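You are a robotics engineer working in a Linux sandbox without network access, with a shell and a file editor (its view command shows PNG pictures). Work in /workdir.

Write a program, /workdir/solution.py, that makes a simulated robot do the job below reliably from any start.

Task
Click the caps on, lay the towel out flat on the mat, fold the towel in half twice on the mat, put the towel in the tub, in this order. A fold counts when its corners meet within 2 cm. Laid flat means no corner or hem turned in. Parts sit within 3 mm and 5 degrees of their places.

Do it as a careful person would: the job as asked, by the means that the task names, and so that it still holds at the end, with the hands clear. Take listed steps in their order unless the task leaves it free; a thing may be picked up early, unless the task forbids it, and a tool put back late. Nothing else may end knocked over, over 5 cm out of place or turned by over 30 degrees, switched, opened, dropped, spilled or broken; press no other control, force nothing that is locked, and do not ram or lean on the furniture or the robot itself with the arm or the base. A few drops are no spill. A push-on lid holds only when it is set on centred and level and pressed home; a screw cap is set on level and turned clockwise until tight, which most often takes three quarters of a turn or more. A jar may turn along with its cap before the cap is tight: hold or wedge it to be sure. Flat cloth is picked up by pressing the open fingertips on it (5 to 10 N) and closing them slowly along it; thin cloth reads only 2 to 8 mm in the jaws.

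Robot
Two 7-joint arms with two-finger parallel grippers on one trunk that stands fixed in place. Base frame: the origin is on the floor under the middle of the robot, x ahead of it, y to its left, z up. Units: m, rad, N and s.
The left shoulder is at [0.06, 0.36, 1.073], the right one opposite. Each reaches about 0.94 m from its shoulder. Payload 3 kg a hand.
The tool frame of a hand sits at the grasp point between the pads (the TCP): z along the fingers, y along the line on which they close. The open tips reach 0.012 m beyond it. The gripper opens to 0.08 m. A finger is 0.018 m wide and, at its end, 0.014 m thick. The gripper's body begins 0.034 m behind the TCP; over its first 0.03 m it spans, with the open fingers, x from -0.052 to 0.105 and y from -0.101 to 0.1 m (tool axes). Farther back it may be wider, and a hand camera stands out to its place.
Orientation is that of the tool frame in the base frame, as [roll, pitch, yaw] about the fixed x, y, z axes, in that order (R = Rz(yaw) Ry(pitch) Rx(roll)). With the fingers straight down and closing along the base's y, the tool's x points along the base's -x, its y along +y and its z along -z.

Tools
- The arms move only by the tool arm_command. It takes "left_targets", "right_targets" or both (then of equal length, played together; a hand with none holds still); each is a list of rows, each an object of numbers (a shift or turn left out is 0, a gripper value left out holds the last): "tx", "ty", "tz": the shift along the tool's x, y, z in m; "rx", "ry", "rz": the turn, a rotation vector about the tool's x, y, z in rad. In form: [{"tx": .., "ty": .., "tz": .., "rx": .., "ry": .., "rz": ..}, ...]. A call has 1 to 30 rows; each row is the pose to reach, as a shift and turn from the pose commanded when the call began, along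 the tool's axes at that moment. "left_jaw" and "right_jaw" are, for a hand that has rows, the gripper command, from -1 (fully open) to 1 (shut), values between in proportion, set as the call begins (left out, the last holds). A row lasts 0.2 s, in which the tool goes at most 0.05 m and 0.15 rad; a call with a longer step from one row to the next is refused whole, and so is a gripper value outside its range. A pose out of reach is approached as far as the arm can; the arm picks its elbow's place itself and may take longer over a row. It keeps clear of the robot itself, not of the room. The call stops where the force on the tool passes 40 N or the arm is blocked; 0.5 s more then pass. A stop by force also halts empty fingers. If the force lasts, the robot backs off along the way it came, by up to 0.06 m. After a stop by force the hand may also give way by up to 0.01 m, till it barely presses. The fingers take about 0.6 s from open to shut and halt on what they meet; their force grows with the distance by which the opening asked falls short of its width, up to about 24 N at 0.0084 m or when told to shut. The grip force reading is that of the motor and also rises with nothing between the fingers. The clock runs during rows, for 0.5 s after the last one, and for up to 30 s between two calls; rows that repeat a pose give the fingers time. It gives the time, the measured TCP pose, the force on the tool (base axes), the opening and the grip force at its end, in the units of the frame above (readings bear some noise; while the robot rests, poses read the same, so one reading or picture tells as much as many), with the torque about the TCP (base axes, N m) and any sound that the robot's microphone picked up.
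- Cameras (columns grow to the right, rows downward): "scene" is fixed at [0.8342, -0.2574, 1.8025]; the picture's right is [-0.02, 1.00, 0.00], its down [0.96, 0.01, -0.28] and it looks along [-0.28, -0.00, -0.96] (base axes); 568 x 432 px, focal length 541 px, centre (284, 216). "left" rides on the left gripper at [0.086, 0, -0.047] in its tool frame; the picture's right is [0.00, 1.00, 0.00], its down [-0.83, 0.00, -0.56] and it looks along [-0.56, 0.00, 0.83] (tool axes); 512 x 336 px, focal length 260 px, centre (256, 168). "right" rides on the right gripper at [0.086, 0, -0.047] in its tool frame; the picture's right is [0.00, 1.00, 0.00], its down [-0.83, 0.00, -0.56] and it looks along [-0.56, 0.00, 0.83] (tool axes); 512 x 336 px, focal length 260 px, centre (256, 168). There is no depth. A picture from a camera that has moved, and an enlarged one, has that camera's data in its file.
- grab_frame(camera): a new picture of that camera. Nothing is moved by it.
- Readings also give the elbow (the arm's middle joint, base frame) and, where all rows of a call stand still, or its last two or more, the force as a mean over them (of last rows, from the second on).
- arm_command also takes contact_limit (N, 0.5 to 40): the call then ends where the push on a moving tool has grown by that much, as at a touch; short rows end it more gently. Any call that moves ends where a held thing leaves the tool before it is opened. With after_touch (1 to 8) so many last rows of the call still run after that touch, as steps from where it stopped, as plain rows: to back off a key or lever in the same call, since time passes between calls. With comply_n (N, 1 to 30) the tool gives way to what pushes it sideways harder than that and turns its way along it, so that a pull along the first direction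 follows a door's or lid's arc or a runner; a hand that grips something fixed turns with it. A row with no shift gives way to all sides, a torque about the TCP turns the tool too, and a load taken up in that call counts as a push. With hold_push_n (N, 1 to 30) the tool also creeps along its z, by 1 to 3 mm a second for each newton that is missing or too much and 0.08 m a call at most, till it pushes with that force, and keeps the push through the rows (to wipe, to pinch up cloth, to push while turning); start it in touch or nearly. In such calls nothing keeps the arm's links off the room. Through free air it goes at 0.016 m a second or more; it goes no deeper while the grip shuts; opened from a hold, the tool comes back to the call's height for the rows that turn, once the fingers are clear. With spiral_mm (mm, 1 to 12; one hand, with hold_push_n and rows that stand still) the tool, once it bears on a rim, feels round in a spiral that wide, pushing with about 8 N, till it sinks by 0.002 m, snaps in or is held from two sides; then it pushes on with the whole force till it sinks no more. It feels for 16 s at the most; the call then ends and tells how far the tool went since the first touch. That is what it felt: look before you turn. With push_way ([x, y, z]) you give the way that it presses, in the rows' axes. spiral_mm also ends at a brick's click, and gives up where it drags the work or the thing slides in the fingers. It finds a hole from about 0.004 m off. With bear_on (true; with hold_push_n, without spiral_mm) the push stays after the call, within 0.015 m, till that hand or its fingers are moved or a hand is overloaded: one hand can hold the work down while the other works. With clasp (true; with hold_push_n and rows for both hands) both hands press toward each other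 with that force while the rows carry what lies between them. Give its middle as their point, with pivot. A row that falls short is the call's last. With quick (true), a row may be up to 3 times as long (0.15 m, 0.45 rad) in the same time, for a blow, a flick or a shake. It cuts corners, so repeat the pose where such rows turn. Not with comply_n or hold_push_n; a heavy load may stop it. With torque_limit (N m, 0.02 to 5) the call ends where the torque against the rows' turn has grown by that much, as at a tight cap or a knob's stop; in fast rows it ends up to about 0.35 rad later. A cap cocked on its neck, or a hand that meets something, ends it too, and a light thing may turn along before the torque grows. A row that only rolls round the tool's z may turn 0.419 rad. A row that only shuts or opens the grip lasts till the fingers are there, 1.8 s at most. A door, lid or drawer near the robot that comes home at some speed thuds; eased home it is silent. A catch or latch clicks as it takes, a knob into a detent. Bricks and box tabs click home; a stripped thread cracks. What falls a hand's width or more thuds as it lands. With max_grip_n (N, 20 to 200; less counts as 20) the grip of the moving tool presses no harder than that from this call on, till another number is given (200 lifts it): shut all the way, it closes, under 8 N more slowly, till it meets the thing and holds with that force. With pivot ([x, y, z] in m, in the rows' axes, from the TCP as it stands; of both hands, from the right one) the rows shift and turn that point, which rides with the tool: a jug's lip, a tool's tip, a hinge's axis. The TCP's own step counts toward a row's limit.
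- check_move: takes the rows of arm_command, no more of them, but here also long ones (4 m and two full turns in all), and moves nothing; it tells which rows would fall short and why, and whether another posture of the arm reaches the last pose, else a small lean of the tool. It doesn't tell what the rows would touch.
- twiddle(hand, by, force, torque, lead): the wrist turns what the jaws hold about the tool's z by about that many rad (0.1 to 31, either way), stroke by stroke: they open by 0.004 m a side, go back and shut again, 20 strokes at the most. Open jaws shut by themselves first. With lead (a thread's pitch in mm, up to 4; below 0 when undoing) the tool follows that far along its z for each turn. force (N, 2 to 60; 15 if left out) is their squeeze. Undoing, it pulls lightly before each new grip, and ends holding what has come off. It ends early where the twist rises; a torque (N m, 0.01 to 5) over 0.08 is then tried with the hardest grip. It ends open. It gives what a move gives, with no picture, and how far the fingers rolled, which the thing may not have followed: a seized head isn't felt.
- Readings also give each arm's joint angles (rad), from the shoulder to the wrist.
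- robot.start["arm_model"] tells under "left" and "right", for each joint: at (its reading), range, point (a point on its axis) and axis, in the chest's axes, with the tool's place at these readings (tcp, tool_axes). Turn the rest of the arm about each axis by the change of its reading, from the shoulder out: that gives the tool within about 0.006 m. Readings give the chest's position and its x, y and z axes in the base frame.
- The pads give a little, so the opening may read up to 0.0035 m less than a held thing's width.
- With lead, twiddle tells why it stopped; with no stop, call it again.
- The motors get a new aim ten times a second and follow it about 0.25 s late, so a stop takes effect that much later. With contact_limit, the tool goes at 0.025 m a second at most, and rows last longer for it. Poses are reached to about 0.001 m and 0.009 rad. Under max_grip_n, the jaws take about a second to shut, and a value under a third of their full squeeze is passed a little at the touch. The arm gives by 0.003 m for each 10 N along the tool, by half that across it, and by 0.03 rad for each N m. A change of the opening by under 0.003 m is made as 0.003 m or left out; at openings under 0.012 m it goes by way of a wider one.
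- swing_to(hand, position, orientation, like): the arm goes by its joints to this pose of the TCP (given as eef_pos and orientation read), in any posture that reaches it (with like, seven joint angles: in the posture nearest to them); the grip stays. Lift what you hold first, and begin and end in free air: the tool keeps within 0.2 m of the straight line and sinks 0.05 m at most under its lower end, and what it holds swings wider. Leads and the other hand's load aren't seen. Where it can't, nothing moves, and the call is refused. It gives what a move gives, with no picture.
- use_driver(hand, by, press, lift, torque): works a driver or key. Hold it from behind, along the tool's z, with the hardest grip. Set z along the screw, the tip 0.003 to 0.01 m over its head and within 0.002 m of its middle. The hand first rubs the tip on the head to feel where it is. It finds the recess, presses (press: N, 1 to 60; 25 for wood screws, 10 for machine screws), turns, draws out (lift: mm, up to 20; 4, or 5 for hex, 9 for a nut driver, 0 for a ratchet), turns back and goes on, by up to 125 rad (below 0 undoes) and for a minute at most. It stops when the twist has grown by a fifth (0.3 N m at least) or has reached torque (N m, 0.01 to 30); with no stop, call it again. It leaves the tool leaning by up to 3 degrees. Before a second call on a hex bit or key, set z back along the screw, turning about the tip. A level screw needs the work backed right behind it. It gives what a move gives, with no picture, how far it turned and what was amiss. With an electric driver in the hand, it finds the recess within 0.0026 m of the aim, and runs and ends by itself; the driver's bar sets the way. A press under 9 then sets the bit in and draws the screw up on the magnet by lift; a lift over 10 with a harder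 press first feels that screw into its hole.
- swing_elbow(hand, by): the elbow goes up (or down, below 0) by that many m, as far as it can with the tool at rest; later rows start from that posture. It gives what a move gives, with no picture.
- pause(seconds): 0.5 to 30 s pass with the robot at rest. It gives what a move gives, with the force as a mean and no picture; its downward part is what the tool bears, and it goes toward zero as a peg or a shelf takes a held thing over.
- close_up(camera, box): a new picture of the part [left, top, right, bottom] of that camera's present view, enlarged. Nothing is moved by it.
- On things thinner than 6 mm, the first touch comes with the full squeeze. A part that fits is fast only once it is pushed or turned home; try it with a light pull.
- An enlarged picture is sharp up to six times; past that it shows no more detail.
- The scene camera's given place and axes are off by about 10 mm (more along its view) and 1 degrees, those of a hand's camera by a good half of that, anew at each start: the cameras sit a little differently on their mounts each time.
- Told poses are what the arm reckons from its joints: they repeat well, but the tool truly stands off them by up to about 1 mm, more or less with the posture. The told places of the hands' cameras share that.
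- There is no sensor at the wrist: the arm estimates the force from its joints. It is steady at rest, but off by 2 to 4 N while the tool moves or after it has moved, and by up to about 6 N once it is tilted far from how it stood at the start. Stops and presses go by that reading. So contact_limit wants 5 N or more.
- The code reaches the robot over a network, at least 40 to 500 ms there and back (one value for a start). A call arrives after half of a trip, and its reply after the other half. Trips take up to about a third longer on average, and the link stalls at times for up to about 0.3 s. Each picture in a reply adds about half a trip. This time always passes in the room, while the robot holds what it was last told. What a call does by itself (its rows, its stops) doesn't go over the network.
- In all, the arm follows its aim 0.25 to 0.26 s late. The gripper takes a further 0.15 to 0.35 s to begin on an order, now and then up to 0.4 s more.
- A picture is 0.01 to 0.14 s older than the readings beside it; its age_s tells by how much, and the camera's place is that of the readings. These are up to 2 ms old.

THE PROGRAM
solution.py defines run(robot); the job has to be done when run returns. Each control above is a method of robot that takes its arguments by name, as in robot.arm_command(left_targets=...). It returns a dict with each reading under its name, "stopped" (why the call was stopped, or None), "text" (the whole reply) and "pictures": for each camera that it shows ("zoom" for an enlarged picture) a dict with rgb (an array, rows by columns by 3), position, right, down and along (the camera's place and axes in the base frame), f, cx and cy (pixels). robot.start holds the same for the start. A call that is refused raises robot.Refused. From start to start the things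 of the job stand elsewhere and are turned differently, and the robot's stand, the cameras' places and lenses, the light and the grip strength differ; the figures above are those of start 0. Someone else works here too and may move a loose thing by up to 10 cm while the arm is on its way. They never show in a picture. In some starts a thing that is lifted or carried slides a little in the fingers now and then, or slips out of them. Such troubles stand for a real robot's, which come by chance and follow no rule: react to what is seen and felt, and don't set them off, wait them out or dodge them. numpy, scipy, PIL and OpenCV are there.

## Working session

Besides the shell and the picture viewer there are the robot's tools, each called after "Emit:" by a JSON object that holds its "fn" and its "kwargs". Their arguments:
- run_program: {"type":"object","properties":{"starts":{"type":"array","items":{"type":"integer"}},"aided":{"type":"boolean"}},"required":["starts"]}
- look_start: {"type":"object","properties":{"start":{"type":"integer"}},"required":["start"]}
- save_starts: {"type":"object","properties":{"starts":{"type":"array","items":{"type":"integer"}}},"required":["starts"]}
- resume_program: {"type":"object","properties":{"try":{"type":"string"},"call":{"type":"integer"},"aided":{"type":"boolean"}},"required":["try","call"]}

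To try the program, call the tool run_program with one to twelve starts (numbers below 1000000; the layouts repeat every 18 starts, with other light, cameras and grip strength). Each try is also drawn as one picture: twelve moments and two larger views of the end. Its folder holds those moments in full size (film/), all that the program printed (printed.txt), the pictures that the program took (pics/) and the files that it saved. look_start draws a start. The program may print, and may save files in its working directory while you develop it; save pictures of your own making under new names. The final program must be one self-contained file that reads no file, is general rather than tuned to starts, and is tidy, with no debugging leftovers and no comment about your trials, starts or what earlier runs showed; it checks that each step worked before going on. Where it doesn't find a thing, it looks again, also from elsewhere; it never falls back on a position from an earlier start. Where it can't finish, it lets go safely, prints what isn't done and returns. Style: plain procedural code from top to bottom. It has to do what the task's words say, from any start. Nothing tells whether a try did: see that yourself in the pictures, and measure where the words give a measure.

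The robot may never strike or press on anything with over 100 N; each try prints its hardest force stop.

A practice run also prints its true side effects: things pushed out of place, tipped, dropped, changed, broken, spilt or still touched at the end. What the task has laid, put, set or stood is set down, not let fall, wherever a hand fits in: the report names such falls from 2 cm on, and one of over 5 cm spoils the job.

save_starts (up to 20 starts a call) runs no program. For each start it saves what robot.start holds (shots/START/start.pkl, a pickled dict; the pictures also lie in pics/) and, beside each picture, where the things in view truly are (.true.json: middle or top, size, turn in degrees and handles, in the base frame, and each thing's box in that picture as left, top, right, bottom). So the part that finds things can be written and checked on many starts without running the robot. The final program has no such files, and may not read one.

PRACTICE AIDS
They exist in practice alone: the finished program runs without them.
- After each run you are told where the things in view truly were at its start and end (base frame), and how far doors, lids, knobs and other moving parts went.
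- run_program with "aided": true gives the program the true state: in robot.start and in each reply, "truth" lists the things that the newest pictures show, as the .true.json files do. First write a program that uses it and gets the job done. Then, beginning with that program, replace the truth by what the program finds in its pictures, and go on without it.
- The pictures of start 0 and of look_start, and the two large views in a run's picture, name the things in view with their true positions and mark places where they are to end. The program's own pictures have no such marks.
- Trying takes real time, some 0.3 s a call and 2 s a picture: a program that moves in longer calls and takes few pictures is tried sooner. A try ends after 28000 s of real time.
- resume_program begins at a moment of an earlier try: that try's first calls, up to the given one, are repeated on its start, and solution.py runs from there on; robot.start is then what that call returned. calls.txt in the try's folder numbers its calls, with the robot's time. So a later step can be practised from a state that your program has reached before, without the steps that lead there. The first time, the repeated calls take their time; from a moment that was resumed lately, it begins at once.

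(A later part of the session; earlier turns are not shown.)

Emit:
{"fn": "run_program", "kwargs": {"starts": [0,5,11,2,10,12,13,17,39,43,51,14], "aided": true}}

```text
start 0: the program ran to its end; ended at 1001 s after 540 calls; force stops 8, the hardest at 40 N; side effects: none; picture: runs/092_start0/film.png
truly, at the start (base frame, m): glue manifold middle [0.608, -0.524, 0.763], turned 174.0 degrees; yellow port cap middle [0.719, -0.497, 0.749], turned -79.0 degrees; yellow port cap middle [0.585, -0.6, 0.749], turned -129.0 degrees; yellow port cap middle [0.468, -0.465, 0.749], turned 120.0 degrees; yellow port cap middle [0.453, -0.558, 0.749], turned -37.0 degrees; towel middle [0.77, 0.027, 0.756], its own corners [[0.745, 0.028, 0.741], [0.714, -0.04, 0.756], [0.729, 0.003, 0.777], [0.832, 0.138, 0.741]], 28% lying open; mat top [0.64, -0.255, 0.741], turned -90.0 degrees; tub middle [0.54, 0.07, 0.765], turned -90.0 degrees; burnt screen middle [0.89, -0.095, 0.765], turned -90.0 degrees; new screen middle [0.875, -0.155, 0.765], turned -90.0 degrees; screen retainer middle [0.92, -0.035, 0.745], turned -90.0 degrees
truly, at the end (base frame, m): glue manifold middle [0.608, -0.524, 0.763], turned 174.0 degrees; yellow port cap middle [0.719, -0.497, 0.749], turned -79.0 degrees; yellow port cap middle [0.585, -0.6, 0.749], turned -129.0 degrees; yellow port cap middle [0.468, -0.465, 0.749], turned 120.0 degrees; yellow port cap middle [0.453, -0.558, 0.749], turned -37.0 degrees; towel middle [0.603, -0.233, 0.743], its own corners [[0.756, -0.094, 0.742], [0.462, -0.085, 0.742], [0.461, -0.371, 0.756], [0.745, -0.382, 0.742]], 98% lying open; mat top [0.64, -0.255, 0.741], turned -90.0 degrees; tub top [0.54, 0.07, 0.744], turned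 -90.0 degrees; tub middle [0.54, 0.07, 0.765], turned -90.0 degrees

start 5: the program ran to its end; ended at 1001 s after 557 calls; force stops 14, the hardest at 40 N; side effects: none; picture: runs/092_start5/film.png
truly, at the start (base frame, m): glue manifold middle [0.558, -0.52, 0.763], turned 146.0 degrees; yellow port cap middle [0.441, -0.486, 0.749], turned 22.0 degrees; yellow port cap middle [0.448, -0.55, 0.749], turned -56.0 degrees; yellow port cap middle [0.367, -0.464, 0.749], turned -34.0 degrees; yellow port cap middle [0.37, -0.515, 0.749], turned 44.0 degrees; towel middle [0.698, 0.085, 0.755], its own corners [[0.678, 0.092, 0.741], [0.652, 0.017, 0.745], [0.658, 0.039, 0.749], [0.776, 0.183, 0.741]], 29% lying open; mat top [0.54, -0.255, 0.741], turned -90.0 degrees; tub top [0.44, 0.07, 0.744], turned -90.0 degrees; new screen middle [0.775, -0.155, 0.765], turned -90.0 degrees; burnt screen middle [0.79, -0.095, 0.765], turned -90.0 degrees; tub middle [0.44, 0.07, 0.765], turned -90.0 degrees; screen retainer middle [0.82, -0.035, 0.745], turned -90.0 degrees; glue filter base middle [0.795, -0.27, 0.803], turned -90.0 degrees; filter bell middle [0.785, -0.395, 0.777], turned -90.0 degrees
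truly, at the end (base frame, m): glue manifold middle [0.558, -0.52, 0.763], turned 146.0 degrees; yellow port cap middle [0.441, -0.486, 0.749], turned 22.0 degrees; yellow port cap middle [0.448, -0.55, 0.749], turned -56.0 degrees; yellow port cap middle [0.367, -0.464, 0.749], turned -34.0 degrees; yellow port cap middle [0.37, -0.515, 0.749], turned 44.0 degrees; towel middle [0.461, -0.216, 0.746], its own corners [[0.391, -0.285, 0.745], [0.386, -0.287, 0.742], [0.392, -0.284, 0.742], [0.392, -0.274, 0.742]], 26% lying open; mat top [0.54, -0.255, 0.741], turned -90.0 degrees; tub top [0.44, 0.07, 0.744], turned -90.0 degrees; new screen middle [0.775, -0.155, 0.765], turned -90.0 degrees; burnt screen middle [0.79, -0.095, 0.765], turned -90.0 degrees; tub middle [0.44, 0.07, 0.765], turned -90.0 degrees; glue filter base middle [0.795, -0.27, 0.803], turned -90.0 degrees; screen retainer middle [0.82, -0.035, 0.745], turned -90.0 degrees; filter bell middle [0.785, -0.395, 0.777], turned -90.0 degrees; black thumb nut middle [0.815, -0.46, 0.749], turned -90.0 degrees; scrap tray middle [0.72, -0.525, 0.755], turned -90.0 degrees
truly, parts that move: bronze bush slides from 0 (shut) to 10 (open) mm: 0 at the start, 0 to 0 on the way, 0 at the end

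start 11: the program ran to its end; ended at 1001 s after 606 calls; force stops 18, the hardest at 40 N; side effects: none; picture: runs/092_start11/film.png
truly, at the start (base frame, m): glue manifold middle [0.615, -0.455, 0.763], turned 180.0 degrees; yellow port cap middle [0.508, -0.468, 0.749], turned 63.0 degrees; yellow port cap middle [0.428, -0.509, 0.749], turned -159.0 degrees; yellow port cap middle [0.672, -0.406, 0.749], turned -114.0 degrees; yellow port cap middle [0.582, -0.528, 0.749], turned 164.0 degrees; towel middle [0.732, 0.121, 0.756], its own corners [[0.71, 0.115, 0.741], [0.7, 0.067, 0.757], [0.713, 0.048, 0.754], [0.735, 0.238, 0.741]], 28% lying open; mat top [0.59, -0.205, 0.741], turned -90.0 degrees; tub top [0.49, 0.12, 0.744], turned -90.0 degrees; tub middle [0.49, 0.12, 0.765], turned -90.0 degrees; test record slip middle [0.425, 0.39, 0.881], its own corners [[0.375, 0.424, 0.88], [0.375, 0.356, 0.881], [0.475, 0.356, 0.88], [0.475, 0.424, 0.88]], 100% lying open; scrap tray middle [0.77, -0.475, 0.755], turned -90.0 degrees; filter bell middle [0.835, -0.345, 0.777], turned -90.0 degrees
truly, at the end (base frame, m): glue manifold middle [0.615, -0.455, 0.763], turned 180.0 degrees; yellow port cap middle [0.508, -0.468, 0.749], turned 63.0 degrees; yellow port cap middle [0.428, -0.509, 0.749], turned -159.0 degrees; yellow port cap middle [0.701, -0.416, 0.749], turned -107.0 degrees; yellow port cap middle [0.582, -0.528, 0.749], turned 164.0 degrees; towel middle [0.511, -0.168, 0.746], its own corners [[0.436, -0.239, 0.748], [0.444, -0.232, 0.748], [0.44, -0.226, 0.742], [0.445, -0.239, 0.745]], 26% lying open; mat top [0.59, -0.205, 0.741], turned -90.0 degrees; tub top [0.49, 0.12, 0.744], turned -90.0 degrees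; tub middle [0.49, 0.12, 0.765], turned -90.0 degrees; new screen middle [0.825, -0.105, 0.765], turned -90.0 degrees; burnt screen middle [0.84, -0.045, 0.765], turned -90.0 degrees; glue filter base middle [0.845, -0.22, 0.803], turned -90.0 degrees; screen retainer middle [0.87, 0.015, 0.745], turned -90.0 degrees; filter bell middle [0.835, -0.345, 0.777], turned -90.0 degrees; scrap tray middle [0.77, -0.475, 0.755], turned -90.0 degrees; black thumb nut middle [0.865, -0.41, 0.749], turned -90.0 degrees

start 2: the program ran to its end; ended at 1001 s after 585 calls; force stops 8, the hardest at 40 N; side effects: none; picture: runs/092_start2/film.png
truly, at the start (base frame, m): glue manifold middle [0.472, -0.353, 0.764], turned -76.0 degrees; yellow port cap middle [0.345, -0.493, 0.749], turned -166.0 degrees; yellow port cap middle [0.463, -0.461, 0.749], turned 159.0 degrees; yellow port cap middle [0.516, -0.494, 0.749], turned -116.0 degrees; yellow port cap middle [0.598, -0.404, 0.749], turned 155.0 degrees; towel middle [0.661, 0.234, 0.758], its own corners [[0.644, 0.229, 0.741], [0.655, 0.162, 0.757], [0.633, 0.174, 0.763], [0.666, 0.358, 0.741]], 26% lying open; mat top [0.54, -0.155, 0.741], turned -90.0 degrees; tub top [0.44, 0.17, 0.744], turned -90.0 degrees; tub middle [0.44, 0.17, 0.765], turned -90.0 degrees; scrap tray middle [0.72, -0.425, 0.755], turned -90.0 degrees; filter bell middle [0.785, -0.295, 0.777], turned -90.0 degrees
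truly, at the end (base frame, m): glue manifold middle [0.472, -0.353, 0.764], turned -76.0 degrees; yellow port cap middle [0.345, -0.493, 0.749], turned -166.0 degrees; yellow port cap middle [0.463, -0.461, 0.749], turned 159.0 degrees; yellow port cap middle [0.516, -0.494, 0.749], turned -116.0 degrees; yellow port cap middle [0.598, -0.404, 0.749], turned 155.0 degrees; towel middle [0.444, 0.248, 0.756], its own corners [[0.371, 0.198, 0.758], [0.377, 0.18, 0.756], [0.376, 0.181, 0.749], [0.39, 0.203, 0.747]], 20% lying open; mat top [0.54, -0.155, 0.741], turned -90.0 degrees; tub top [0.435, 0.195, 0.744], turned -93.0 degrees; tub middle [0.435, 0.195, 0.765], turned -93.0 degrees; test record slip middle [0.375, 0.44, 0.881], its own corners [[0.325, 0.474, 0.88], [0.325, 0.406, 0.881], [0.425, 0.406, 0.88], [0.425, 0.474, 0.88]], 100% lying open; rubber stamp middle [0.49, 0.455, 0.918], turned -90.0 degrees; scrap tray middle [0.72, -0.425, 0.755], turned -90.0 degrees; filter bell middle [0.785, -0.295, 0.777], turned -90.0 degrees; burnt screen middle [0.79, 0.005, 0.765], turned -90.0 degrees; screen retainer middle [0.82, 0.065, 0.745], turned -90.0 degrees

start 10: the program ran to its end; ended at 1001 s after 516 calls; force stops 4, the hardest at 40 N; side effects: none; picture: runs/092_start10/film.png
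truly, at the start (base frame, m): glue manifold middle [0.615, -0.501, 0.764], turned -143.0 degrees; yellow port cap middle [0.693, -0.644, 0.749], turned -116.0 degrees; yellow port cap middle [0.513, -0.521, 0.749], turned -1.0 degrees; yellow port cap middle [0.472, -0.533, 0.749], turned -5.0 degrees; yellow port cap middle [0.595, -0.611, 0.749], turned 43.0 degrees; towel middle [0.743, -0.022, 0.755], its own corners [[0.722, -0.019, 0.741], [0.71, -0.094, 0.744], [0.711, -0.079, 0.749], [0.802, 0.087, 0.741]], 29% lying open; mat top [0.64, -0.305, 0.741], turned -90.0 degrees; tub top [0.54, 0.02, 0.744], turned -90.0 degrees; tub middle [0.54, 0.02, 0.765], turned -90.0 degrees; test record slip middle [0.475, 0.29, 0.881], its own corners [[0.425, 0.324, 0.88], [0.425, 0.256, 0.881], [0.525, 0.256, 0.88], [0.525, 0.324, 0.88]], 100% lying open
truly, at the end (base frame, m): glue manifold middle [0.614, -0.502, 0.764], turned -144.0 degrees; yellow port cap middle [0.693, -0.644, 0.749], turned -116.0 degrees; yellow port cap middle [0.513, -0.521, 0.749], turned -1.0 degrees; yellow port cap middle [0.472, -0.533, 0.749], turned -5.0 degrees; yellow port cap middle [0.595, -0.611, 0.749], turned 43.0 degrees; towel middle [0.594, -0.277, 0.743], its own corners [[0.721, -0.436, 0.753], [0.727, -0.172, 0.752], [0.476, -0.129, 0.758], [0.433, -0.401, 0.741]], 97% lying open; tub top [0.54, 0.02, 0.744], turned -90.0 degrees; tub middle [0.54, 0.02, 0.765], turned -90.0 degrees; filter bell middle [0.885, -0.445, 0.777], turned -90.0 degrees; scrap tray middle [0.82, -0.575, 0.755], turned -90.0 degrees; glue filter base middle [0.895, -0.32, 0.803], turned -90.0 degrees; new screen middle [0.875, -0.205, 0.765], turned -90.0 degrees; burnt screen middle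 [0.89, -0.145, 0.765], turned -90.0 degrees; screen retainer middle [0.92, -0.085, 0.745], turned -90.0 degrees

start 12: the program ran to its end; ended at 1002 s after 499 calls; force stops 3, the hardest at 40 N; side effects: shop towel is still touched; picture: runs/092_start12/film.png
truly, at the start (base frame, m): glue manifold middle [0.667, -0.472, 0.764], turned 106.0 degrees; yellow port cap middle [0.513, -0.61, 0.749], turned 20.0 degrees; yellow port cap middle [0.471, -0.577, 0.749], turned -159.0 degrees; yellow port cap middle [0.721, -0.607, 0.749], turned 66.0 degrees; yellow port cap middle [0.465, -0.48, 0.749], turned 127.0 degrees; towel middle [0.771, 0.09, 0.756], its own corners [[0.751, 0.094, 0.741], [0.723, 0.029, 0.75], [0.724, 0.036, 0.754], [0.812, 0.195, 0.741]], 26% lying open; mat top [0.64, -0.255, 0.741], turned -90.0 degrees; tub top [0.54, 0.07, 0.744], turned -90.0 degrees; tub middle [0.54, 0.07, 0.765], turned -90.0 degrees; burnt screen middle [0.89, -0.095, 0.765], turned -90.0 degrees; test record slip middle [0.475, 0.34, 0.881], its own corners [[0.425, 0.374, 0.88], [0.425, 0.306, 0.881], [0.525, 0.306, 0.88], [0.525, 0.374, 0.88]], 100% lying open; new screen middle [0.875, -0.155, 0.765], turned -90.0 degrees; screen retainer middle [0.92, -0.035, 0.745], turned -90.0 degrees; test record slip middle [0.479, 0.412, 0.881], its own corners [[0.429, 0.446, 0.88], [0.429, 0.378, 0.88], [0.529, 0.378, 0.88], [0.529, 0.446, 0.88]], 100% lying open; scrap tray middle [0.82, -0.525, 0.755], turned -90.0 degrees
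truly, at the end (base frame, m): glue manifold middle [0.667, -0.472, 0.764], turned 106.0 degrees; yellow port cap middle [0.513, -0.61, 0.749], turned 20.0 degrees; yellow port cap middle [0.471, -0.577, 0.749], turned -159.0 degrees; yellow port cap middle [0.721, -0.607, 0.749], turned 66.0 degrees; yellow port cap middle [0.465, -0.48, 0.749], turned 127.0 degrees; towel middle [0.555, -0.254, 0.976], its own corners [[0.541, -0.209, 0.943], [0.579, -0.295, 0.812], [0.553, -0.227, 0.897], [0.532, -0.231, 1.149]], 19% lying open; mat top [0.64, -0.255, 0.741], turned -90.0 degrees; tub top [0.54, 0.07, 0.744], turned -90.0 degrees

start 13: the program ran to its end; ended at 1013 s after 581 calls; force stops 10, the hardest at 56 N; side effects: none; picture: runs/092_start13/film.png
truly, at the start (base frame, m): glue manifold middle [0.59, -0.35, 0.764], turned -138.0 degrees; yellow port cap middle [0.32, -0.457, 0.749], turned -133.0 degrees; yellow port cap middle [0.409, -0.379, 0.749], turned -95.0 degrees; yellow port cap middle [0.572, -0.497, 0.749], turned -169.0 degrees; yellow port cap middle [0.487, -0.389, 0.749], turned -4.0 degrees; towel middle [0.668, 0.179, 0.756], its own corners [[0.645, 0.176, 0.741], [0.628, 0.117, 0.767], [0.646, 0.11, 0.758], [0.714, 0.3, 0.741]], 31% lying open; mat top [0.54, -0.155, 0.741], turned -90.0 degrees; tub top [0.44, 0.17, 0.744], turned -90.0 degrees; burnt screen middle [0.79, 0.005, 0.765], turned -90.0 degrees; new screen middle [0.775, -0.055, 0.765], turned -90.0 degrees; scrap tray middle [0.72, -0.425, 0.755], turned -90.0 degrees; tub middle [0.44, 0.17, 0.765], turned -90.0 degrees; screen retainer middle [0.82, 0.065, 0.745], turned -90.0 degrees; glue filter base middle [0.795, -0.17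, 0.803], turned -90.0 degrees; filter bell middle [0.785, -0.295, 0.777], turned -90.0 degrees
truly, at the end (base frame, m): glue manifold middle [0.59, -0.35, 0.764], turned -138.0 degrees; yellow port cap middle [0.32, -0.457, 0.749], turned -133.0 degrees; yellow port cap middle [0.409, -0.379, 0.749], turned -95.0 degrees; yellow port cap middle [0.572, -0.497, 0.749], turned -169.0 degrees; yellow port cap middle [0.487, -0.389, 0.749], turned -4.0 degrees; towel middle [0.512, -0.133, 0.746], its own corners [[0.659, -0.281, 0.742], [0.382, -0.266, 0.742], [0.388, 0.02, 0.749], [0.613, -0.004, 0.758]], 83% lying open; mat top [0.54, -0.155, 0.741], turned -90.0 degrees; tub top [0.432, 0.202, 0.744], turned -95.0 degrees; test record slip middle [0.375, 0.44, 0.881], its own corners [[0.325, 0.474, 0.88], [0.325, 0.406, 0.881], [0.425, 0.406, 0.88], [0.425, 0.474, 0.88]], 100% lying open; rubber stamp middle [0.493, 0.455, 0.918], turned -84.0 degrees; tub middle [0.432, 0.202, 0.765], turned -95.0 degrees; scrap tray middle [0.72, -0.425, 0.755], turned -90.0 degrees; press lever middle [0.788, 0.49, 1.164], turned to -0.0 degrees (shut 0.0, open 105.0); filter bell middle [0.785, -0.295, 0.777], turned -90.0 degrees
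truly, parts that move: press lever turns from 0 (shut) to 105 (open) degrees: -0 at the start, -0 to -0 on the way, -0 at the end

start 17: the program ran to its end; ended at 1000 s after 493 calls; force stops 0; side effects: shop towel is still touched; picture: runs/092_start17/film.png
truly, at the start (base frame, m): glue manifold middle [0.686, -0.446, 0.763], turned -135.0 degrees; yellow port cap middle [0.533, -0.4, 0.749], turned 4.0 degrees; yellow port cap middle [0.457, -0.408, 0.749], turned 148.0 degrees; yellow port cap middle [0.572, -0.359, 0.749], turned -165.0 degrees; yellow port cap middle [0.524, -0.499, 0.749], turned 76.0 degrees; towel middle [0.749, 0.189, 0.756], its own corners [[0.728, 0.186, 0.741], [0.739, 0.105, 0.758], [0.706, 0.155, 0.765], [0.796, 0.308, 0.741]], 28% lying open; mat top [0.64, -0.155, 0.741], turned -90.0 degrees; tub middle [0.54, 0.17, 0.765], turned -90.0 degrees; burnt screen middle [0.89, 0.005, 0.765], turned -90.0 degrees; new screen middle [0.875, -0.055, 0.765], turned -90.0 degrees; screen retainer middle [0.92, 0.065, 0.745], turned -90.0 degrees; glue filter base middle [0.895, -0.17, 0.803], turned -90.0 degrees; filter bell middle [0.885, -0.295, 0.777], turned -90.0 degrees
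truly, at the end (base frame, m): glue manifold middle [0.686, -0.446, 0.763], turned -135.0 degrees; yellow port cap middle [0.533, -0.4, 0.749], turned 4.0 degrees; yellow port cap middle [0.457, -0.408, 0.749], turned 148.0 degrees; yellow port cap middle [0.572, -0.359, 0.749], turned -165.0 degrees; yellow port cap middle [0.524, -0.499, 0.749], turned 76.0 degrees; towel middle [0.584, -0.135, 0.749], its own corners [[0.535, -0.184, 0.752], [0.487, -0.177, 0.747], [0.489, -0.182, 0.742], [0.598, -0.214, 0.742]], 31% lying open; mat top [0.64, -0.155, 0.741], turned -90.0 degrees; tub top [0.54, 0.17, 0.744], turned -90.0 degrees; tub middle [0.54, 0.17, 0.765], turned -90.0 degrees; new screen middle [0.875, -0.055, 0.765], turned -90.0 degrees; glue filter base middle [0.895, -0.17, 0.803], turned -90.0 degrees; filter bell middle [0.885, -0.295, 0.777], turned -90.0 degrees; burnt screen middle [0.89, 0.005, 0.765], turned -90.0 degrees; scrap tray middle [0.82, -0.425, 0.755], turned -90.0 degrees; black thumb nut middle [0.915, -0.36, 0.749], turned -90.0 degrees; screen retainer middle [0.92, 0.065, 0.745], turned -90.0 degrees

start 39: the program ran to its end; ended at 497 s after 288 calls; force stops 9, the hardest at 40 N; side effects: none; picture: runs/092_start39/film.png
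truly, at the start (base frame, m): glue manifold middle [0.585, -0.419, 0.763], turned -89.0 degrees; yellow port cap middle [0.634, -0.374, 0.749], turned -160.0 degrees; yellow port cap middle [0.488, -0.379, 0.749], turned -36.0 degrees; yellow port cap middle [0.386, -0.386, 0.749], turned 22.0 degrees; yellow port cap middle [0.47, -0.433, 0.749], turned -61.0 degrees; towel middle [0.68, 0.172, 0.756], its own corners [[0.658, 0.177, 0.741], [0.61, 0.127, 0.755], [0.646, 0.152, 0.773], [0.749, 0.232, 0.741]], 28% lying open; mat top [0.54, -0.155, 0.741], turned -90.0 degrees; tub top [0.44, 0.17, 0.744], turned -90.0 degrees; scrap tray middle [0.72, -0.425, 0.755], turned -90.0 degrees; tub middle [0.44, 0.17, 0.765], turned -90.0 degrees; filter bell middle [0.785, -0.295, 0.777], turned -90.0 degrees; black thumb nut middle [0.815, -0.36, 0.749], turned -90.0 degrees; glue filter base middle [0.795, -0.17, 0.803], turned -90.0 degrees; test record slip middle [0.375, 0.44, 0.881], its own corners [[0.325, 0.474, 0.88], [0.325, 0.406, 0.881], [0.425, 0.406, 0.88], [0.425, 0.474, 0.88]], 100% lying open; rubber stamp middle [0.49, 0.455, 0.918], turned -90.0 degrees
truly, at the end (base frame, m): glue manifold middle [0.585, -0.419, 0.763], turned -89.0 degrees; yellow port cap middle [0.634, -0.374, 0.749], turned -160.0 degrees; yellow port cap middle [0.488, -0.379, 0.749], turned -36.0 degrees; yellow port cap middle [0.386, -0.386, 0.749], turned 22.0 degrees; yellow port cap middle [0.47, -0.433, 0.749], turned -61.0 degrees; towel middle [0.451, 0.169, 0.749], its own corners [[0.383, 0.094, 0.747], [0.382, 0.102, 0.746], [0.401, 0.092, 0.752], [0.392, 0.094, 0.757]], 26% lying open; mat top [0.54, -0.155, 0.741], turned -90.0 degrees; tub top [0.44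, 0.17, 0.744], turned -90.0 degrees; test record slip middle [0.375, 0.44, 0.881], its own corners [[0.325, 0.474, 0.88], [0.325, 0.406, 0.881], [0.425, 0.406, 0.88], [0.425, 0.474, 0.88]], 100% lying open; rubber stamp middle [0.49, 0.455, 0.918], turned -90.0 degrees; test record slip middle [0.379, 0.512, 0.881], its own corners [[0.329, 0.546, 0.88], [0.329, 0.478, 0.88], [0.429, 0.478, 0.88], [0.429, 0.546, 0.88]], 100% lying open; ink pad middle [0.485, 0.555, 0.886], turned -88.0 degrees; bronze bush middle [0.59, 0.535, 0.912], slid to 0.0 (shut 0.0, open 0.01); stem guide block middle [0.59, 0.535, 0.895], turned -96.0 degrees; scrap tray middle [0.72, -0.425, 0.755], turned -90.0 degrees; tub middle [0.44, 0.17, 0.765], turned -90.0 degrees
truly, parts that move: bronze bush slides from 0 (shut) to 10 (open) mm: 0 at the start, 0 to 0 on the way, 0 at the end

start 43: the program ran to its end; ended at 445 s after 263 calls; force stops 1, the hardest at 40 N; side effects: none; picture: runs/092_start43/film.png
truly, at the start (base frame, m): glue manifold middle [0.682, -0.487, 0.763], turned -94.0 degrees; yellow port cap middle [0.472, -0.45, 0.749], turned -31.0 degrees; yellow port cap middle [0.55, -0.441, 0.749], turned -150.0 degrees; yellow port cap middle [0.617, -0.435, 0.749], turned -75.0 degrees; yellow port cap middle [0.523, -0.486, 0.749], turned 136.0 degrees; towel middle [0.793, 0.158, 0.756], its own corners [[0.77, 0.153, 0.741], [0.761, 0.08, 0.744], [0.744, 0.13, 0.766], [0.835, 0.248, 0.741]], 26% lying open; mat top [0.64, -0.205, 0.741], turned -90.0 degrees; tub top [0.54, 0.12, 0.744], turned -90.0 degrees; tub middle [0.54, 0.12, 0.765], turned -90.0 degrees; burnt screen middle [0.89, -0.045, 0.765], turned -90.0 degrees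; new screen middle [0.875, -0.105, 0.765], turned -90.0 degrees; rubber stamp middle [0.59, 0.405, 0.918], turned -90.0 degrees; screen retainer middle [0.92, 0.015, 0.745], turned -90.0 degrees; glue filter base middle [0.895, -0.22, 0.803], turned -90.0 degrees
truly, at the end (base frame, m): glue manifold middle [0.682, -0.487, 0.763], turned -94.0 degrees; yellow port cap middle [0.472, -0.45, 0.749], turned -31.0 degrees; yellow port cap middle [0.55, -0.441, 0.749], turned -150.0 degrees; yellow port cap middle [0.617, -0.435, 0.749], turned -75.0 degrees; yellow port cap middle [0.523, -0.486, 0.749], turned 136.0 degrees; towel middle [0.547, 0.119, 0.749], its own corners [[0.479, 0.046, 0.747], [0.476, 0.053, 0.748], [0.495, 0.047, 0.762], [0.485, 0.05, 0.769]], 26% lying open; mat top [0.64, -0.205, 0.741], turned -90.0 degrees; tub top [0.54, 0.12, 0.744], turned -90.0 degrees; rubber stamp middle [0.59, 0.405, 0.918], turned -90.0 degrees; tub middle [0.54, 0.12, 0.765], turned -90.0 degrees

start 51: the program ran to its end; ended at 691 s after 374 calls; force stops 4, the hardest at 40 N; side effects: none; picture: runs/092_start51/film.png
truly, at the start (base frame, m): glue manifold middle [0.549, -0.657, 0.763], turned 98.0 degrees; yellow port cap middle [0.64, -0.639, 0.749], turned -30.0 degrees; yellow port cap middle [0.411, -0.626, 0.749], turned -138.0 degrees; yellow port cap middle [0.359, -0.708, 0.749], turned -63.0 degrees; yellow port cap middle [0.471, -0.627, 0.749], turned 5.0 degrees; towel middle [0.711, -0.031, 0.755], its own corners [[0.69, -0.037, 0.741], [0.692, -0.111, 0.743], [0.672, -0.082, 0.761], [0.751, 0.063, 0.741]], 28% lying open; mat top [0.54, -0.355, 0.741], turned -90.0 degrees; tub top [0.44, -0.03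, 0.744], turned -90.0 degrees; tub middle [0.44, -0.03, 0.765], turned -90.0 degrees; rubber stamp middle [0.49, 0.255, 0.918], turned -90.0 degrees; burnt screen middle [0.79, -0.195, 0.765], turned -90.0 degrees; screen retainer middle [0.82, -0.135, 0.745], turned -90.0 degrees; new screen middle [0.775, -0.255, 0.765], turned -90.0 degrees; test record slip middle [0.375, 0.24, 0.881], its own corners [[0.325, 0.274, 0.88], [0.325, 0.206, 0.881], [0.425, 0.206, 0.88], [0.425, 0.274, 0.88]], 100% lying open
truly, at the end (base frame, m): glue manifold middle [0.549, -0.657, 0.763], turned 98.0 degrees; yellow port cap middle [0.64, -0.639, 0.749], turned -30.0 degrees; yellow port cap middle [0.411, -0.626, 0.749], turned -138.0 degrees; yellow port cap middle [0.359, -0.708, 0.749], turned -63.0 degrees; yellow port cap middle [0.471, -0.627, 0.749], turned 5.0 degrees; towel middle [0.44, -0.023, 0.748], its own corners [[0.369, -0.086, 0.761], [0.373, -0.091, 0.746], [0.374, -0.098, 0.746], [0.377, -0.1, 0.747]], 26% lying open; mat top [0.54, -0.355, 0.741], turned -90.0 degrees; tub top [0.44, -0.03, 0.744], turned -90.0 degrees; test record slip middle [0.375, 0.24, 0.881], its own corners [[0.325, 0.274, 0.88], [0.325, 0.206, 0.881], [0.425, 0.206, 0.88], [0.425, 0.274, 0.88]], 100% lying open; rubber stamp middle [0.49, 0.255, 0.918], turned -90.0 degrees; test record slip middle [0.379, 0.312, 0.881], its own corners [[0.329, 0.346, 0.88], [0.329, 0.278, 0.88], [0.429, 0.278, 0.88], [0.429, 0.346, 0.88]], 100% lying open; ink pad middle [0.485, 0.355, 0.886], turned -88.0 degrees; scrap tray middle [0.72, -0.625, 0.755], turned -90.0 degrees; tub middle [0.44, -0.03, 0.765], turned -90.0 degrees; filter bell middle [0.785, -0.495, 0.777], turned -90.0 degrees

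start 14: the program ran to its end; ended at 1003 s after 464 calls; force stops 4, the hardest at 40 N; side effects: none; picture: runs/092_start14/film.png
truly, at the start (base frame, m): glue manifold middle [0.454, -0.49, 0.763], turned 92.0 degrees; yellow port cap middle [0.579, -0.521, 0.749], turned 92.0 degrees; yellow port cap middle [0.635, -0.436, 0.749], turned -162.0 degrees; yellow port cap middle [0.399, -0.492, 0.749], turned 37.0 degrees; yellow port cap middle [0.587, -0.446, 0.749], turned 100.0 degrees; towel middle [0.733, 0.128, 0.758], its own corners [[0.714, 0.118, 0.741], [0.708, 0.055, 0.756], [0.716, 0.069, 0.768], [0.732, 0.246, 0.741]], 26% lying open; mat top [0.59, -0.205, 0.741], turned -90.0 degrees; tub top [0.49, 0.12, 0.744], turned -90.0 degrees; tub middle [0.49, 0.12, 0.765], turned -90.0 degrees
truly, at the end (base frame, m): glue manifold middle [0.454, -0.49, 0.763], turned 92.0 degrees; yellow port cap middle [0.579, -0.521, 0.749], turned 92.0 degrees; yellow port cap middle [0.635, -0.436, 0.749], turned -162.0 degrees; yellow port cap middle [0.399, -0.492, 0.749], turned 37.0 degrees; yellow port cap middle [0.587, -0.446, 0.749], turned 100.0 degrees; towel middle [0.574, -0.212, 0.743], its own corners [[0.71, -0.064, 0.744], [0.422, -0.073, 0.746], [0.43, -0.357, 0.748], [0.727, -0.356, 0.742]], 98% lying open; mat top [0.59, -0.205, 0.741], turned -90.0 degrees; tub top [0.49, 0.12, 0.744], turned -90.0 degrees; tub middle [0.49, 0.12, 0.765], turned -90.0 degrees; scrap tray middle [0.77, -0.475, 0.755], turned -90.0 degrees; filter bell middle [0.835, -0.345, 0.777], turned -90.0 degrees; new screen middle [0.825, -0.105, 0.765], turned -90.0 degrees; burnt screen middle [0.84, -0.045, 0.765], turned -90.0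 degrees; glue filter base middle [0.845, -0.22, 0.803], turned -90.0 degrees; screen retainer middle [0.87, 0.015, 0.745], turned -90.0 degrees
```

```bash
cd /workdir && python3 dev/brief.py runs/092_* | fold -w 4000; for d in runs/092_*; do echo "-- $d $(grep -h 'scoop [01]' $d/notes.txt)"; grep -h "scooped MAX\|FOLD2 MAX\|TRIAL\|TUB MAX\|FORCED" $d/notes.txt | cut -c1-100; done
```

```text
092_start0 one@19 r2.4 aslant@34 hem@55 c.914/t0 c.948/t0 c1.00/t0 FLAT@118z2,2,5,2 o-1.3 o1.1 l2.4 r2.4 S(151,296,0.95) b0 b10 l4.4 r6.8 P(148,149,0.95) FOLD212 Sl6.1 Sr4.4 FAILED@201 one@243 tips@263 None@269 one@291 one@311 r2.0 aslant@326 None@332 hem@363 c.981/t12 c.984/t14 c1.00/t19 U18 c1.00/t9 c1.00/t9 U8 c1.01/t5 c1.00/t6 cap
092_start10 one@22 r2.5 aslant@37 hem@58 c.902/t0 c.973/t10 c1.02/t7 FLAT@127z20,4,12,2 o3.0 o-2.6 l2.5 r2.5 S(153,297,0.96) b0 b7 b4 b14 l4.0 r6.5 P(148,159,0.93) FOLD232 FAILED@204 one@246 tips@264 bared@274 hem@293 c.786/t43 hem@327 c.846/t8 hem@361 c.989/t22 U22 c.997/t21 U21 c.987/t19 c.982/t19 c1.00/t23 U22 c1.00/t20 cap
092_start11 one@19 r2.8 aslant@34 hem@54 c.886/t0 c.919/t0 c1.01/t0 FLAT@115z3,3,5,2 o-0.8 o-1.2 l2.8 r3.2 S(154,298,0.94) b0 b8 b11 l4.0 r6.8 P(149,152,0.95) FOLD215 Sl6.4 Sr6.6 FAILED@207 one@249 tips@267 bared@277 hem@297 c.941/t13 c.958/t21 U20 c.990/t14 c.975/t9 U8 c.990/t10 c1.00/t10 U9 c1.00/t6 c.980/t6 c1.02/t0 FLAT@536z4,2,10,14 o5.6 o-2.1 l3.0 r2.6 S(150,297,0.97) b0 b10 l4.2 r6.6 P(148,150,0.96) FOLD214 cap
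092_start12 one@19 r2.5 aslant@34 hem@54 c.891/t0 c.967/t0 c1.00/t0 FLAT@116z2,2,5,2 o-2.6 o-1.4 l2.5 r2.5 S(151,295,0.95) b0 b8 b11 l4.0 r4.0 P(151,157,0.93) FOLD218 FAILED@190 one@229 tips@247 bared@257 hem@277 c.827/t0 hem@318 c.865/t17 c.901/t22 hem@379 c.882/t25 hem@413 c.855/t20 hem@450 c.784/t20 one@473 None@478 cap
092_start13 one@19 r2.4 aslant@34 hem@54 c.940/t0 c.976/t0 c.998/t0 c.998/t0 c1.00/t0 FLAT@168z2,2,12,2 o3.1 o-2.5 l2.4 r2.4 S(153,296,0.95) b0 b13 l3.5 r2.1 P(150,154,0.95) FOLD216 Sl4.9 Sr3.2 FAILED@252 one@296 None@301 one@334 r2.4 aslant@349 hem@370 c.970/t0 c1.00/t0 c1.01/t0 FLAT@431z3,2,2,16 o-0.1 o5.5 l2.4 r2.4 S(152,297,0.95) b0 b11 l2.8 r2.1 P(151,155,0.90) FOLD223 FAILED@496 one@535 r2.4 aslant@550 hem@571 c.844/t17 cap
092_start14 one@19 r2.5 aslant@34 hem@54 c.957/t0 c.964/t0 c.985/t0 c.999/t0 FLAT@142z2,4,10,2 o3.5 o-0.2 l2.5 r2.5 S(152,294,0.95) b0 b10 l4.0 r11.5 P(148,156,0.94) FOLD217 FAILED@210 one@256 None@261 one@281 tips@299 bared@309 hem@329 c.821/t39 U38 c.671/t99 hem@397 c.923/t0 c.942/t0 c.998/t0 FLAT@456z4,6,8,2 o2.5 o0.6 cap
092_start17 one@19 r2.5 aslant@34 hem@53 c.954/t0 c.989/t0 c1.01/t0 FLAT@113z5,5,2,2 o1.7 o0.6 l2.5 r2.5 S(152,297,0.96) b0 b9 l4.7 r6.8 P(150,151,0.96) FOLD213 Sl5.8 Sr4.0 FAILED@199 one@241 tips@258 bared@268 hem@289 c.720/t46 hem@323 c.940/t25 U25 c.951/t0 c1.01/t0 c1.01/t0 FLAT@416z3,2,2,15 o3.1 o0.5 l2.5 r2.5 S(152,297,0.96) b0 b10 l10.4 r2.2 P(185,189,0.73) FOLD2117 FAILED@481 cap
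092_start2 one@22 r2.7 aslant@37 hem@57 c.898/t0 hem@95 c.923/t0 c.921/t0 c.980/t0 c.989/t0 c.991/t0 c.993/t0 c.997/t0 hem@288 c.945/t0 c1.00/t0 c1.02/t0 c1.02/t0 hem@400 c.949/t0 c1.01/t13 c1.01/t7 FLAT@461z5,3,7,2 o-3.3 o0.1 l2.5 r2.5 S(151,299,0.95) b0 b13 l3.8 r2.1 P(147,156,0.95) FOLD231 Sl9.3 Sr9.7 REGRIP35 Sl4.2 Sr10.1 FAILED@573 cap
092_start39 one@21 one@41 r2.5 aslant@57 hem@76 c.946/t13 c.974/t0 c.997/t16 U16 c1.00/t0 c1.01/t6 FLAT@197z2,2,2,2 o-0.7 o2.5 l2.5 r2.5 S(152,299,0.96) b0 b10 l4.3 r2.2 P(149,150,0.94) FOLD220 Sl5.0 Sr10.7 T(152,155,0.92) TUB22 DONE@287
092_start43 one@21 one@41 r2.4 aslant@56 hem@77 c.914/t22 U21 c.961/t0 c.995/t0 c1.00/t0 FLAT@167z2,2,5,2 o1.3 o-1.3 l2.4 r2.4 S(153,296,0.95) b0 b8 b10 l4.4 r2.0 P(151,153,0.94) FOLD222 Sl5.2 Sr9.6 T(150,150,0.96) TUB24 DONE@262
092_start5 one@22 r2.5 aslant@37 hem@57 c.945/t0 c.993/t0 c1.02/t0 FLAT@120z2,3,2,2 o0.1 o0.1 l2.5 r2.5 S(152,297,0.97) b0 b10 l4.2 r2.2 P(150,152,0.96) FOLD215 Sl4.8 Sr10.1 FAILED@203 one@245 r1.7 aslant@260 None@266 hem@297 c.949/t0 c.974/t0 c1.00/t0 c1.00/t0 c1.00/t0 hem@440 c.943/t0 c.970/t0 c1.02/t0 FLAT@505z2,13,4,2 o0.8 o0.1 l2.5 r2.5 S(151,298,0.98) b0 b9 l3.9 r2.2 cap
092_start51 one@21 one@41 tips@59 bared@69 hem@88 c.885/t0 c.902/t0 c.957/t0 c.972/t0 c.994/t7 c1.00/t7 FLAT@232z7,2,2,11 o0.2 o3.8 l2.5 r2.5 S(152,300,0.95) b0 b9 l3.7 r2.2 P(151,151,0.95) FOLD218 Sl5.3 Sr2.2 REGRIP22 Sl5.0 Sr2.2 REGRIP24 Sl5.0 Sr5.0 T(152,156,0.93) TUB21 DONE@373
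-- runs/092_start0 [0 0s] scoop 0
[183 325s] FOLD2 MAX12 -146,-34,9 -148,-35,5 -143,-30,4 -146,-23,3
[194 349s] scooped MAX12 -145,-34,9 -147,-34,6 -144,-30,4 -146,-23,3
[196 356s] TRIAL MAX18 -154,251,14 -161,244,9 -166,250,8 -170,258,7
[201 370s] FORCED
-- runs/092_start10 [0 0s] scoop 0
[204 376s] FOLD2 MAX32 -137,-19,27 -151,-35,2 -144,-31,3 -143,-21,2
-- runs/092_start11 [0 0s] scoop 0
[189 311s] FOLD2 MAX15 -148,-32,11 -154,-33,4 -154,-29,3 -144,-21,2
[200 338s] scooped MAX15 -154,-27,10 -153,-35,4 -153,-31,3 -144,-22,2
[202 345s] TRIAL MAX24 -171,264,13 -165,251,7 -167,252,5 -150,254,5
[207 362s] FORCED
[601 988s] FOLD2 MAX14 -154,-33,8 -146,-26,8 -150,-20,2 -145,-33,5
-- runs/092_start12 [0 0s] scoop 1
[190 377s] FOLD2 MAX18 -149,-30,9 -151,-33,2 -134,-26,3 -139,-19,2
-- runs/092_start13 [0 0s] scoop 0
[234 379s] FOLD2 MAX16 -150,-29,7 -158,-33,2 -152,-26,4 -149,-19,2
[245 400s] scooped MAX20 -148,-36,6 -157,-38,2 -149,-32,3 -149,-19,2
[247 409s] TRIAL MAX10 -162,249,11 -168,247,9 -165,250,8 -166,256,5
[252 418s] FORCED
[496 831s] FOLD2 MAX23 -151,-15,10 -159,-13,9 -157,-27,2 -146,-32,5
-- runs/092_start14 [0 0s] scoop 1
[210 424s] FOLD2 MAX17 -130,-32,7 -134,-32,7 -141,-28,8 -143,-21,6
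-- runs/092_start17 [0 0s] scoop 1
[181 353s] FOLD2 MAX13 -145,-33,12 -150,-34,5 -149,-30,3 -142,-25,2
[192 379s] scooped MAX13 -150,-28,10 -150,-35,5 -149,-30,3 -142,-25,2
[194 386s] TRIAL MAX23 -167,264,14 -153,246,7 -159,249,7 -158,254,5
[199 401s] FORCED
[481 981s] FOLD2 MAX117 -106,-30,12 -153,-22,4 -151,-27,3 -42,-59,2
-- runs/092_start2 [0 0s] scoop 1
[529 887s] FOLD2 MAX31 -143,-35,13 -149,-35,10 -146,-29,4 -126,-14,4
[540 909s] scooped MAX33 -147,-35,10 -147,-39,7 -143,-33,4 -124,-15,4
[566 954s] scooped MAX35 -155,-31,10 -146,-45,5 -142,-39,3 -125,-16,5
[568 963s] TRIAL MAX25 -164,269,19 -155,252,17 -156,252,9 -144,273,8
[573 974s] FORCED
-- runs/092_start39 [0 0s] scoop 0
[263 441s] FOLD2 MAX20 -148,-27,3 -149,-17,3 -139,-30,9 -132,-17,12
[274 463s] scooped MAX20 -146,-30,4 -148,-17,2 -139,-34,10 -131,-22,13
[287 495s] TUB MAX22 -157,250,7 -158,258,6 -139,248,12 -148,250,17
-- runs/092_start43 [0 0s] scoop 1
[238 395s] FOLD2 MAX22 -144,-27,2 -146,-18,2 -144,-27,17 -151,-28,21
[249 417s] scooped MAX24 -143,-30,3 -146,-18,2 -141,-34,15 -146,-36,18
[262 442s] TUB MAX24 -161,252,7 -164,259,8 -145,253,22 -155,256,29
-- runs/092_start5 [0 0s] scoop 1
[185 323s] FOLD2 MAX15 -149,-33,9 -155,-33,4 -149,-29,3 -149,-19,2
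[196 345s] scooped MAX15 -155,-28,7 -155,-33,4 -149,-29,3 -149,-19,2
[198 352s] TRIAL MAX18 -165,263,12 -158,247,7 -160,249,6 -161,256,5
[203 367s] FORCED
-- runs/092_start51 [0 0s] scoop 0
[297 537s] FOLD2 MAX18 -149,-31,18 -148,-20,3 -149,-29,3 -153,-32,2
[308 561s] scooped MAX23 -151,-38,18 -148,-20,4 -148,-32,2 -155,-34,2
[334 611s] scooped MAX24 -152,-45,15 -148,-23,4 -148,-36,2 -154,-34,2
[360 662s] scooped MAX21 -157,-34,21 -148,-23,5 -147,-37,2 -155,-34,2
[373 688s] TUB MAX21 -172,268,21 -168,263,6 -167,256,6 -164,254,7
```

```bash
cd /workdir && grep -h "ODD\|tight\|REFUSED\|POSTURE\|CARRY\|NO " runs/092_start13/notes.txt | cut -c1-170; echo; grep -h "SEEN\|stroke\|did\|lay\|hang" runs/092_start2/notes.txt | cut -c1-170; echo; sed -n '/FORCED/,$p' runs/092_start5/notes.txt | grep "SEEN\|stroke\|did\|lay\|hang\|tail" | cut -c1-170
```

```text
[82 142s] POSTURE [0.51 0.11 0.04 1.94 0.15 1.34 0.5 ] [0.39 0.12 0.17 1.94 0.14 1.35 0.52]
[109 184s] POSTURE [ 0.3  -0.07 -0.01  2.17  0.08  1.34  0.26] [ 0.42 -0.08 -0.13  2.17  0.08  1.33  0.26]
[115 193s] POSTURE [ 0.3  -0.02 -0.    2.81 -0.    0.35 -0.47] [ 0.2  -0.02  0.1   2.81 -0.    0.35 -0.46]
[124 204s] ODD row 3 (right hand): the force on the tool passed its limit at 40 
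[125 206s] ODD row 1 (right hand): the force on the tool passed its limit at 40 
[127 208s] ODD row 1 (right hand): the force on the tool passed its limit at 40 
[179 288s] ODD row 2 (right hand): the force on the tool passed its limit at 40 
[229 371s] POSTURE [ 0.64 -0.01  0.01  2.09  0.19  1.3   0.58] [ 0.51 -0.01  0.14  2.1   0.19  1.3   0.58]
[235 379s] NO ROOM -0.004036
[248 409s] ODD  ["left hand out of reach, approached as far as the arm can: row 4 (row 4: the arm would me
[249 412s] ODD  ['right hand out of reach, approached as far as the arm can: row 4 (row 4: the arm is stre
[251 416s] ODD  ["left hand out of reach, approached as far as the arm can: row 3 (row 3: the arm would me
[253 418s] ODD  ['left hand out of reach, approached as far as the arm can: row 3 (row 3: joint 6, 7 at it
[254 420s] POSTURE [-0.14 -0.73  0.    2.71  0.    1.16 -1.71] [ 0.83 -0.05 -0.91  2.8  -0.73  0.24  0.18]
[254 420s] ODD ft hand): the force on the tool passed its limit at 56 N (the re 
[259 433s] tight way 0.003868
[383 659s] POSTURE [ 0.32 -0.02 -0.    2.82 -0.    0.34 -0.44] [ 0.21 -0.02  0.12  2.82  0.    0.35 -0.44]
[388 666s] ODD row 3 (right hand): the force on the tool passed its limit at 40 
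[389 667s] ODD row 5 (right hand): the force on the tool passed its limit at 40 
[390 668s] ODD row 4 (right hand): the force on the tool passed its limit at 40 
[391 670s] ODD row 3 (right hand): the force on the tool passed its limit at 40 
[396 676s] ODD row 1 (right hand): the force on the tool passed its limit at 40 
[429 725s] POSTURE [ 0.29 -0.06 -0.01  2.14  0.08  1.34  0.25] [ 0.42 -0.06 -0.14  2.15  0.08  1.34  0.26]
[455 765s] POSTURE [ 0.61 -0.07 -0.02  2.17  0.17  1.3   0.52] [ 0.5  -0.07  0.09  2.17  0.18  1.3   0.52]
[491 823s] POSTURE [ 0.64 -0.01  0.01  2.09  0.19  1.3   0.58] [ 0.5  -0.01  0.15  2.1   0.18  1.3   0.58]
[497 831s] POSTURE [ 0.64 -0.01  0.01  2.09  0.18  1.3   0.58] [ 0.48 -0.01  0.17  2.09  0.18  1.3   0.58]

[12 14s] SEEN 0.270 [198. 177. 121. 153.] [ 0.  9. 43.  0.] bow 25.9 off 516
[22 39s] did one
[33 58s] hang 0.296
[37 66s] did aslant
[53 92s] hang 0.274
[57 102s] did hem
[72 126s] SEEN 0.898 [240. 294. 289. 284.] [0. 0. 0. 0.] bow 16.6 off 197
[91 162s] hang 0.290
[95 173s] did hem
[104 187s] SEEN 0.923 [297. 276. 271. 273.] [0. 0. 0. 0.] bow 7.1 off 182
[113 205s] stroke l y-2.3 l0.0 g16 s7 F[1. 0. 4.] r y1.2 l0.4 g16 s34 F[5. 4. 6.]
[128 225s] SEEN 0.921 [293. 272. 271. 278.] [0. 0. 0. 0.] bow 14.8 off 167
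[137 244s] stroke l y-1.2 l0.1 g0 s43 F[-0. -6.  4.] r y2.3 l0.0 g16 s6 F[ 2. -2.  4.]
[152 264s] SEEN 0.980 [300. 284. 283. 287.] [0. 0. 0. 0.] bow 11.8 off 198
[163 283s] stroke l y-2.3 l0.0 g16 s28 F[-2. -2.  1.] r y0.4 l0.2 g16 s2 F[ 2. -1.  4.]
[178 304s] SEEN 0.989 [295. 290. 284. 290.] [0. 0. 0. 0.] bow 9.5 off 197
[187 322s] stroke l y-0.8 l0.4 g16 s18 F[-3.  1.  5.] r y2.3 l0.0 g16 s22 F[-3.  4.  5.]
[205 351s] SEEN 0.991 [285. 295. 280. 299.] [0. 0. 0. 0.] bow 10.1 off 185
[216 374s] stroke l y-2.4 l0.0 g16 s22 F[-3. -4.  4.] r y0.4 l0.2 g16 s2 F[2. 1. 3.]
[236 404s] SEEN 0.993 [292. 291. 278. 299.] [0. 0. 0. 0.] bow 13.5 off 190
[245 422s] stroke l y-0.8 l0.4 g16 s9 F[-4.  1.  6.] r y2.3 l0.0 g16 s13 F[-1. -0.  4.]
[263 448s] SEEN 0.997 [293. 292. 277. 301.] [0. 0. 0. 0.] bow 9.8 off 190
[284 484s] hang 0.269
[288 495s] did hem
[297 507s] SEEN 0.945 [276. 298. 273. 284.] [0. 0. 0. 0.] bow 10.2 off 183
[306 527s] stroke l y-1.0 l0.2 g16 s7 F[-6.  4. 13.] r y2.3 l0.0 g16 s29 F[-4.  4.  7.]
[324 554s] SEEN 1.003 [285. 295. 288. 295.] [0. 0. 0. 0.] bow 7.4 off 180
[333 571s] stroke l y-2.3 l0.0 g16 s21 F[-4. -5.  5.] r y0.8 l0.4 g16 s7 F[-1.  0.  6.]
[348 592s] SEEN 1.024 [289. 299. 293. 295.] [0. 0. 0. 0.] bow 3.9 off 186
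[357 609s] stroke l y-0.8 l0.4 g16 s0 F[ 0. -2.  6.] r y2.4 l0.0 g16 s5 F[-1.  3.  5.]
[375 634s] SEEN 1.022 [289. 299. 292. 295.] [0. 0. 0. 0.] bow 6.2 off 185
[396 668s] hang 0.271
[400 678s] did hem
[409 692s] SEEN 0.949 [267. 300. 278. 291.] [0. 0. 0. 0.] bow 12.1 off 179
[419 711s] stroke l y-1.0 l0.1 g16 s7 F[-4. -0.  7.] r y2.4 l0.0 g16 s25 F[-2.  2.  5.]
[434 734s] SEEN 1.012 [285. 299. 294. 294.] [13.  0.  0.  0.] bow 8.7 off 173
[443 751s] stroke l y-2.4 l0.0 g16 s18 F[-3. -4.  5.] r y1.0 l0.4 g16 s7 F[ 0. -0.  3.]
[461 775s] SEEN 1.017 [288. 298. 292. 294.] [7. 0. 0. 0.] bow 5.1 off 181

[233 424s] SEEN 0.381 [308. 380.  86. 159.] [ 0. 25. 27. 61.] bow 42.2 off 400
[245 458s] did one
[248 461s] tail 0.3763 0.192 0.397 0
[256 478s] hang 0.320
[260 486s] did aslant
[264 492s] tail 0.3782 0.4138 0.5534 1
[266 524s] did None
[274 536s] SEEN 0.554 [325. 135. 279. 330.] [ 0.  0. 30. 90.] bow 80.8 off 246
[293 572s] hang 0.280
[297 583s] did hem
[306 596s] SEEN 0.949 [274. 295. 294. 269.] [0. 0. 0. 0.] bow 14.5 off 171
[316 614s] stroke l y-2.3 l0.1 g16 s34 F[-1. -1.  3.] r y0.8 l0.0 g16 s7 F[-4. -4. 11.]
[335 640s] SEEN 0.974 [279. 293. 295. 275.] [0. 0. 0. 0.] bow 14.5 off 168
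[344 656s] stroke l y-0.8 l0.0 g16 s7 F[-4.  4.  6.] r y-0.8 l0.0 g16 s25 F[-2. -2.  5.]
[359 677s] SEEN 1.000 [285. 299. 297. 278.] [0. 0. 0. 0.] bow 15.9 off 170
[369 695s] stroke l y-2.3 l0.0 g16 s12 F[ 0. -1.  1.] r y0.8 l0.0 g16 s3 F[ 2. -2.  1.]
[387 718s] SEEN 1.000 [286. 298. 297. 278.] [0. 0. 0. 0.] bow 14.6 off 169
[396 734s] stroke l y-0.8 l0.0 g16 s0 F[ 0. -1.  3.] r y-0.8 l0.0 g16 s4 F[-6.  2. 12.]
[414 756s] SEEN 1.005 [287. 299. 297. 279.] [0. 0. 0. 0.] bow 15.0 off 169
[436 791s] hang 0.272
[440 802s] did hem
[449 814s] SEEN 0.943 [271. 298. 289. 271.] [0. 0. 0. 0.] bow 16.3 off 161
[461 836s] stroke l y-2.3 l0.1 g16 s29 F[-1.  2.  3.] r y0.8 l0.0 g16 s6 F[-1. -1.  1.]
[481 865s] SEEN 0.970 [278. 295. 284. 286.] [0. 0. 0. 0.] bow 6.2 off 167
[490 888s] stroke l y-0.8 l0.0 g16 s7 F[-1.  1.  1.] r y-0.8 l0.0 g16 s36 F[-1.  1.  5.]
[505 909s] SEEN 1.025 [293. 297. 291. 294.] [0. 0. 0. 0.] bow 4.5 off 153
```

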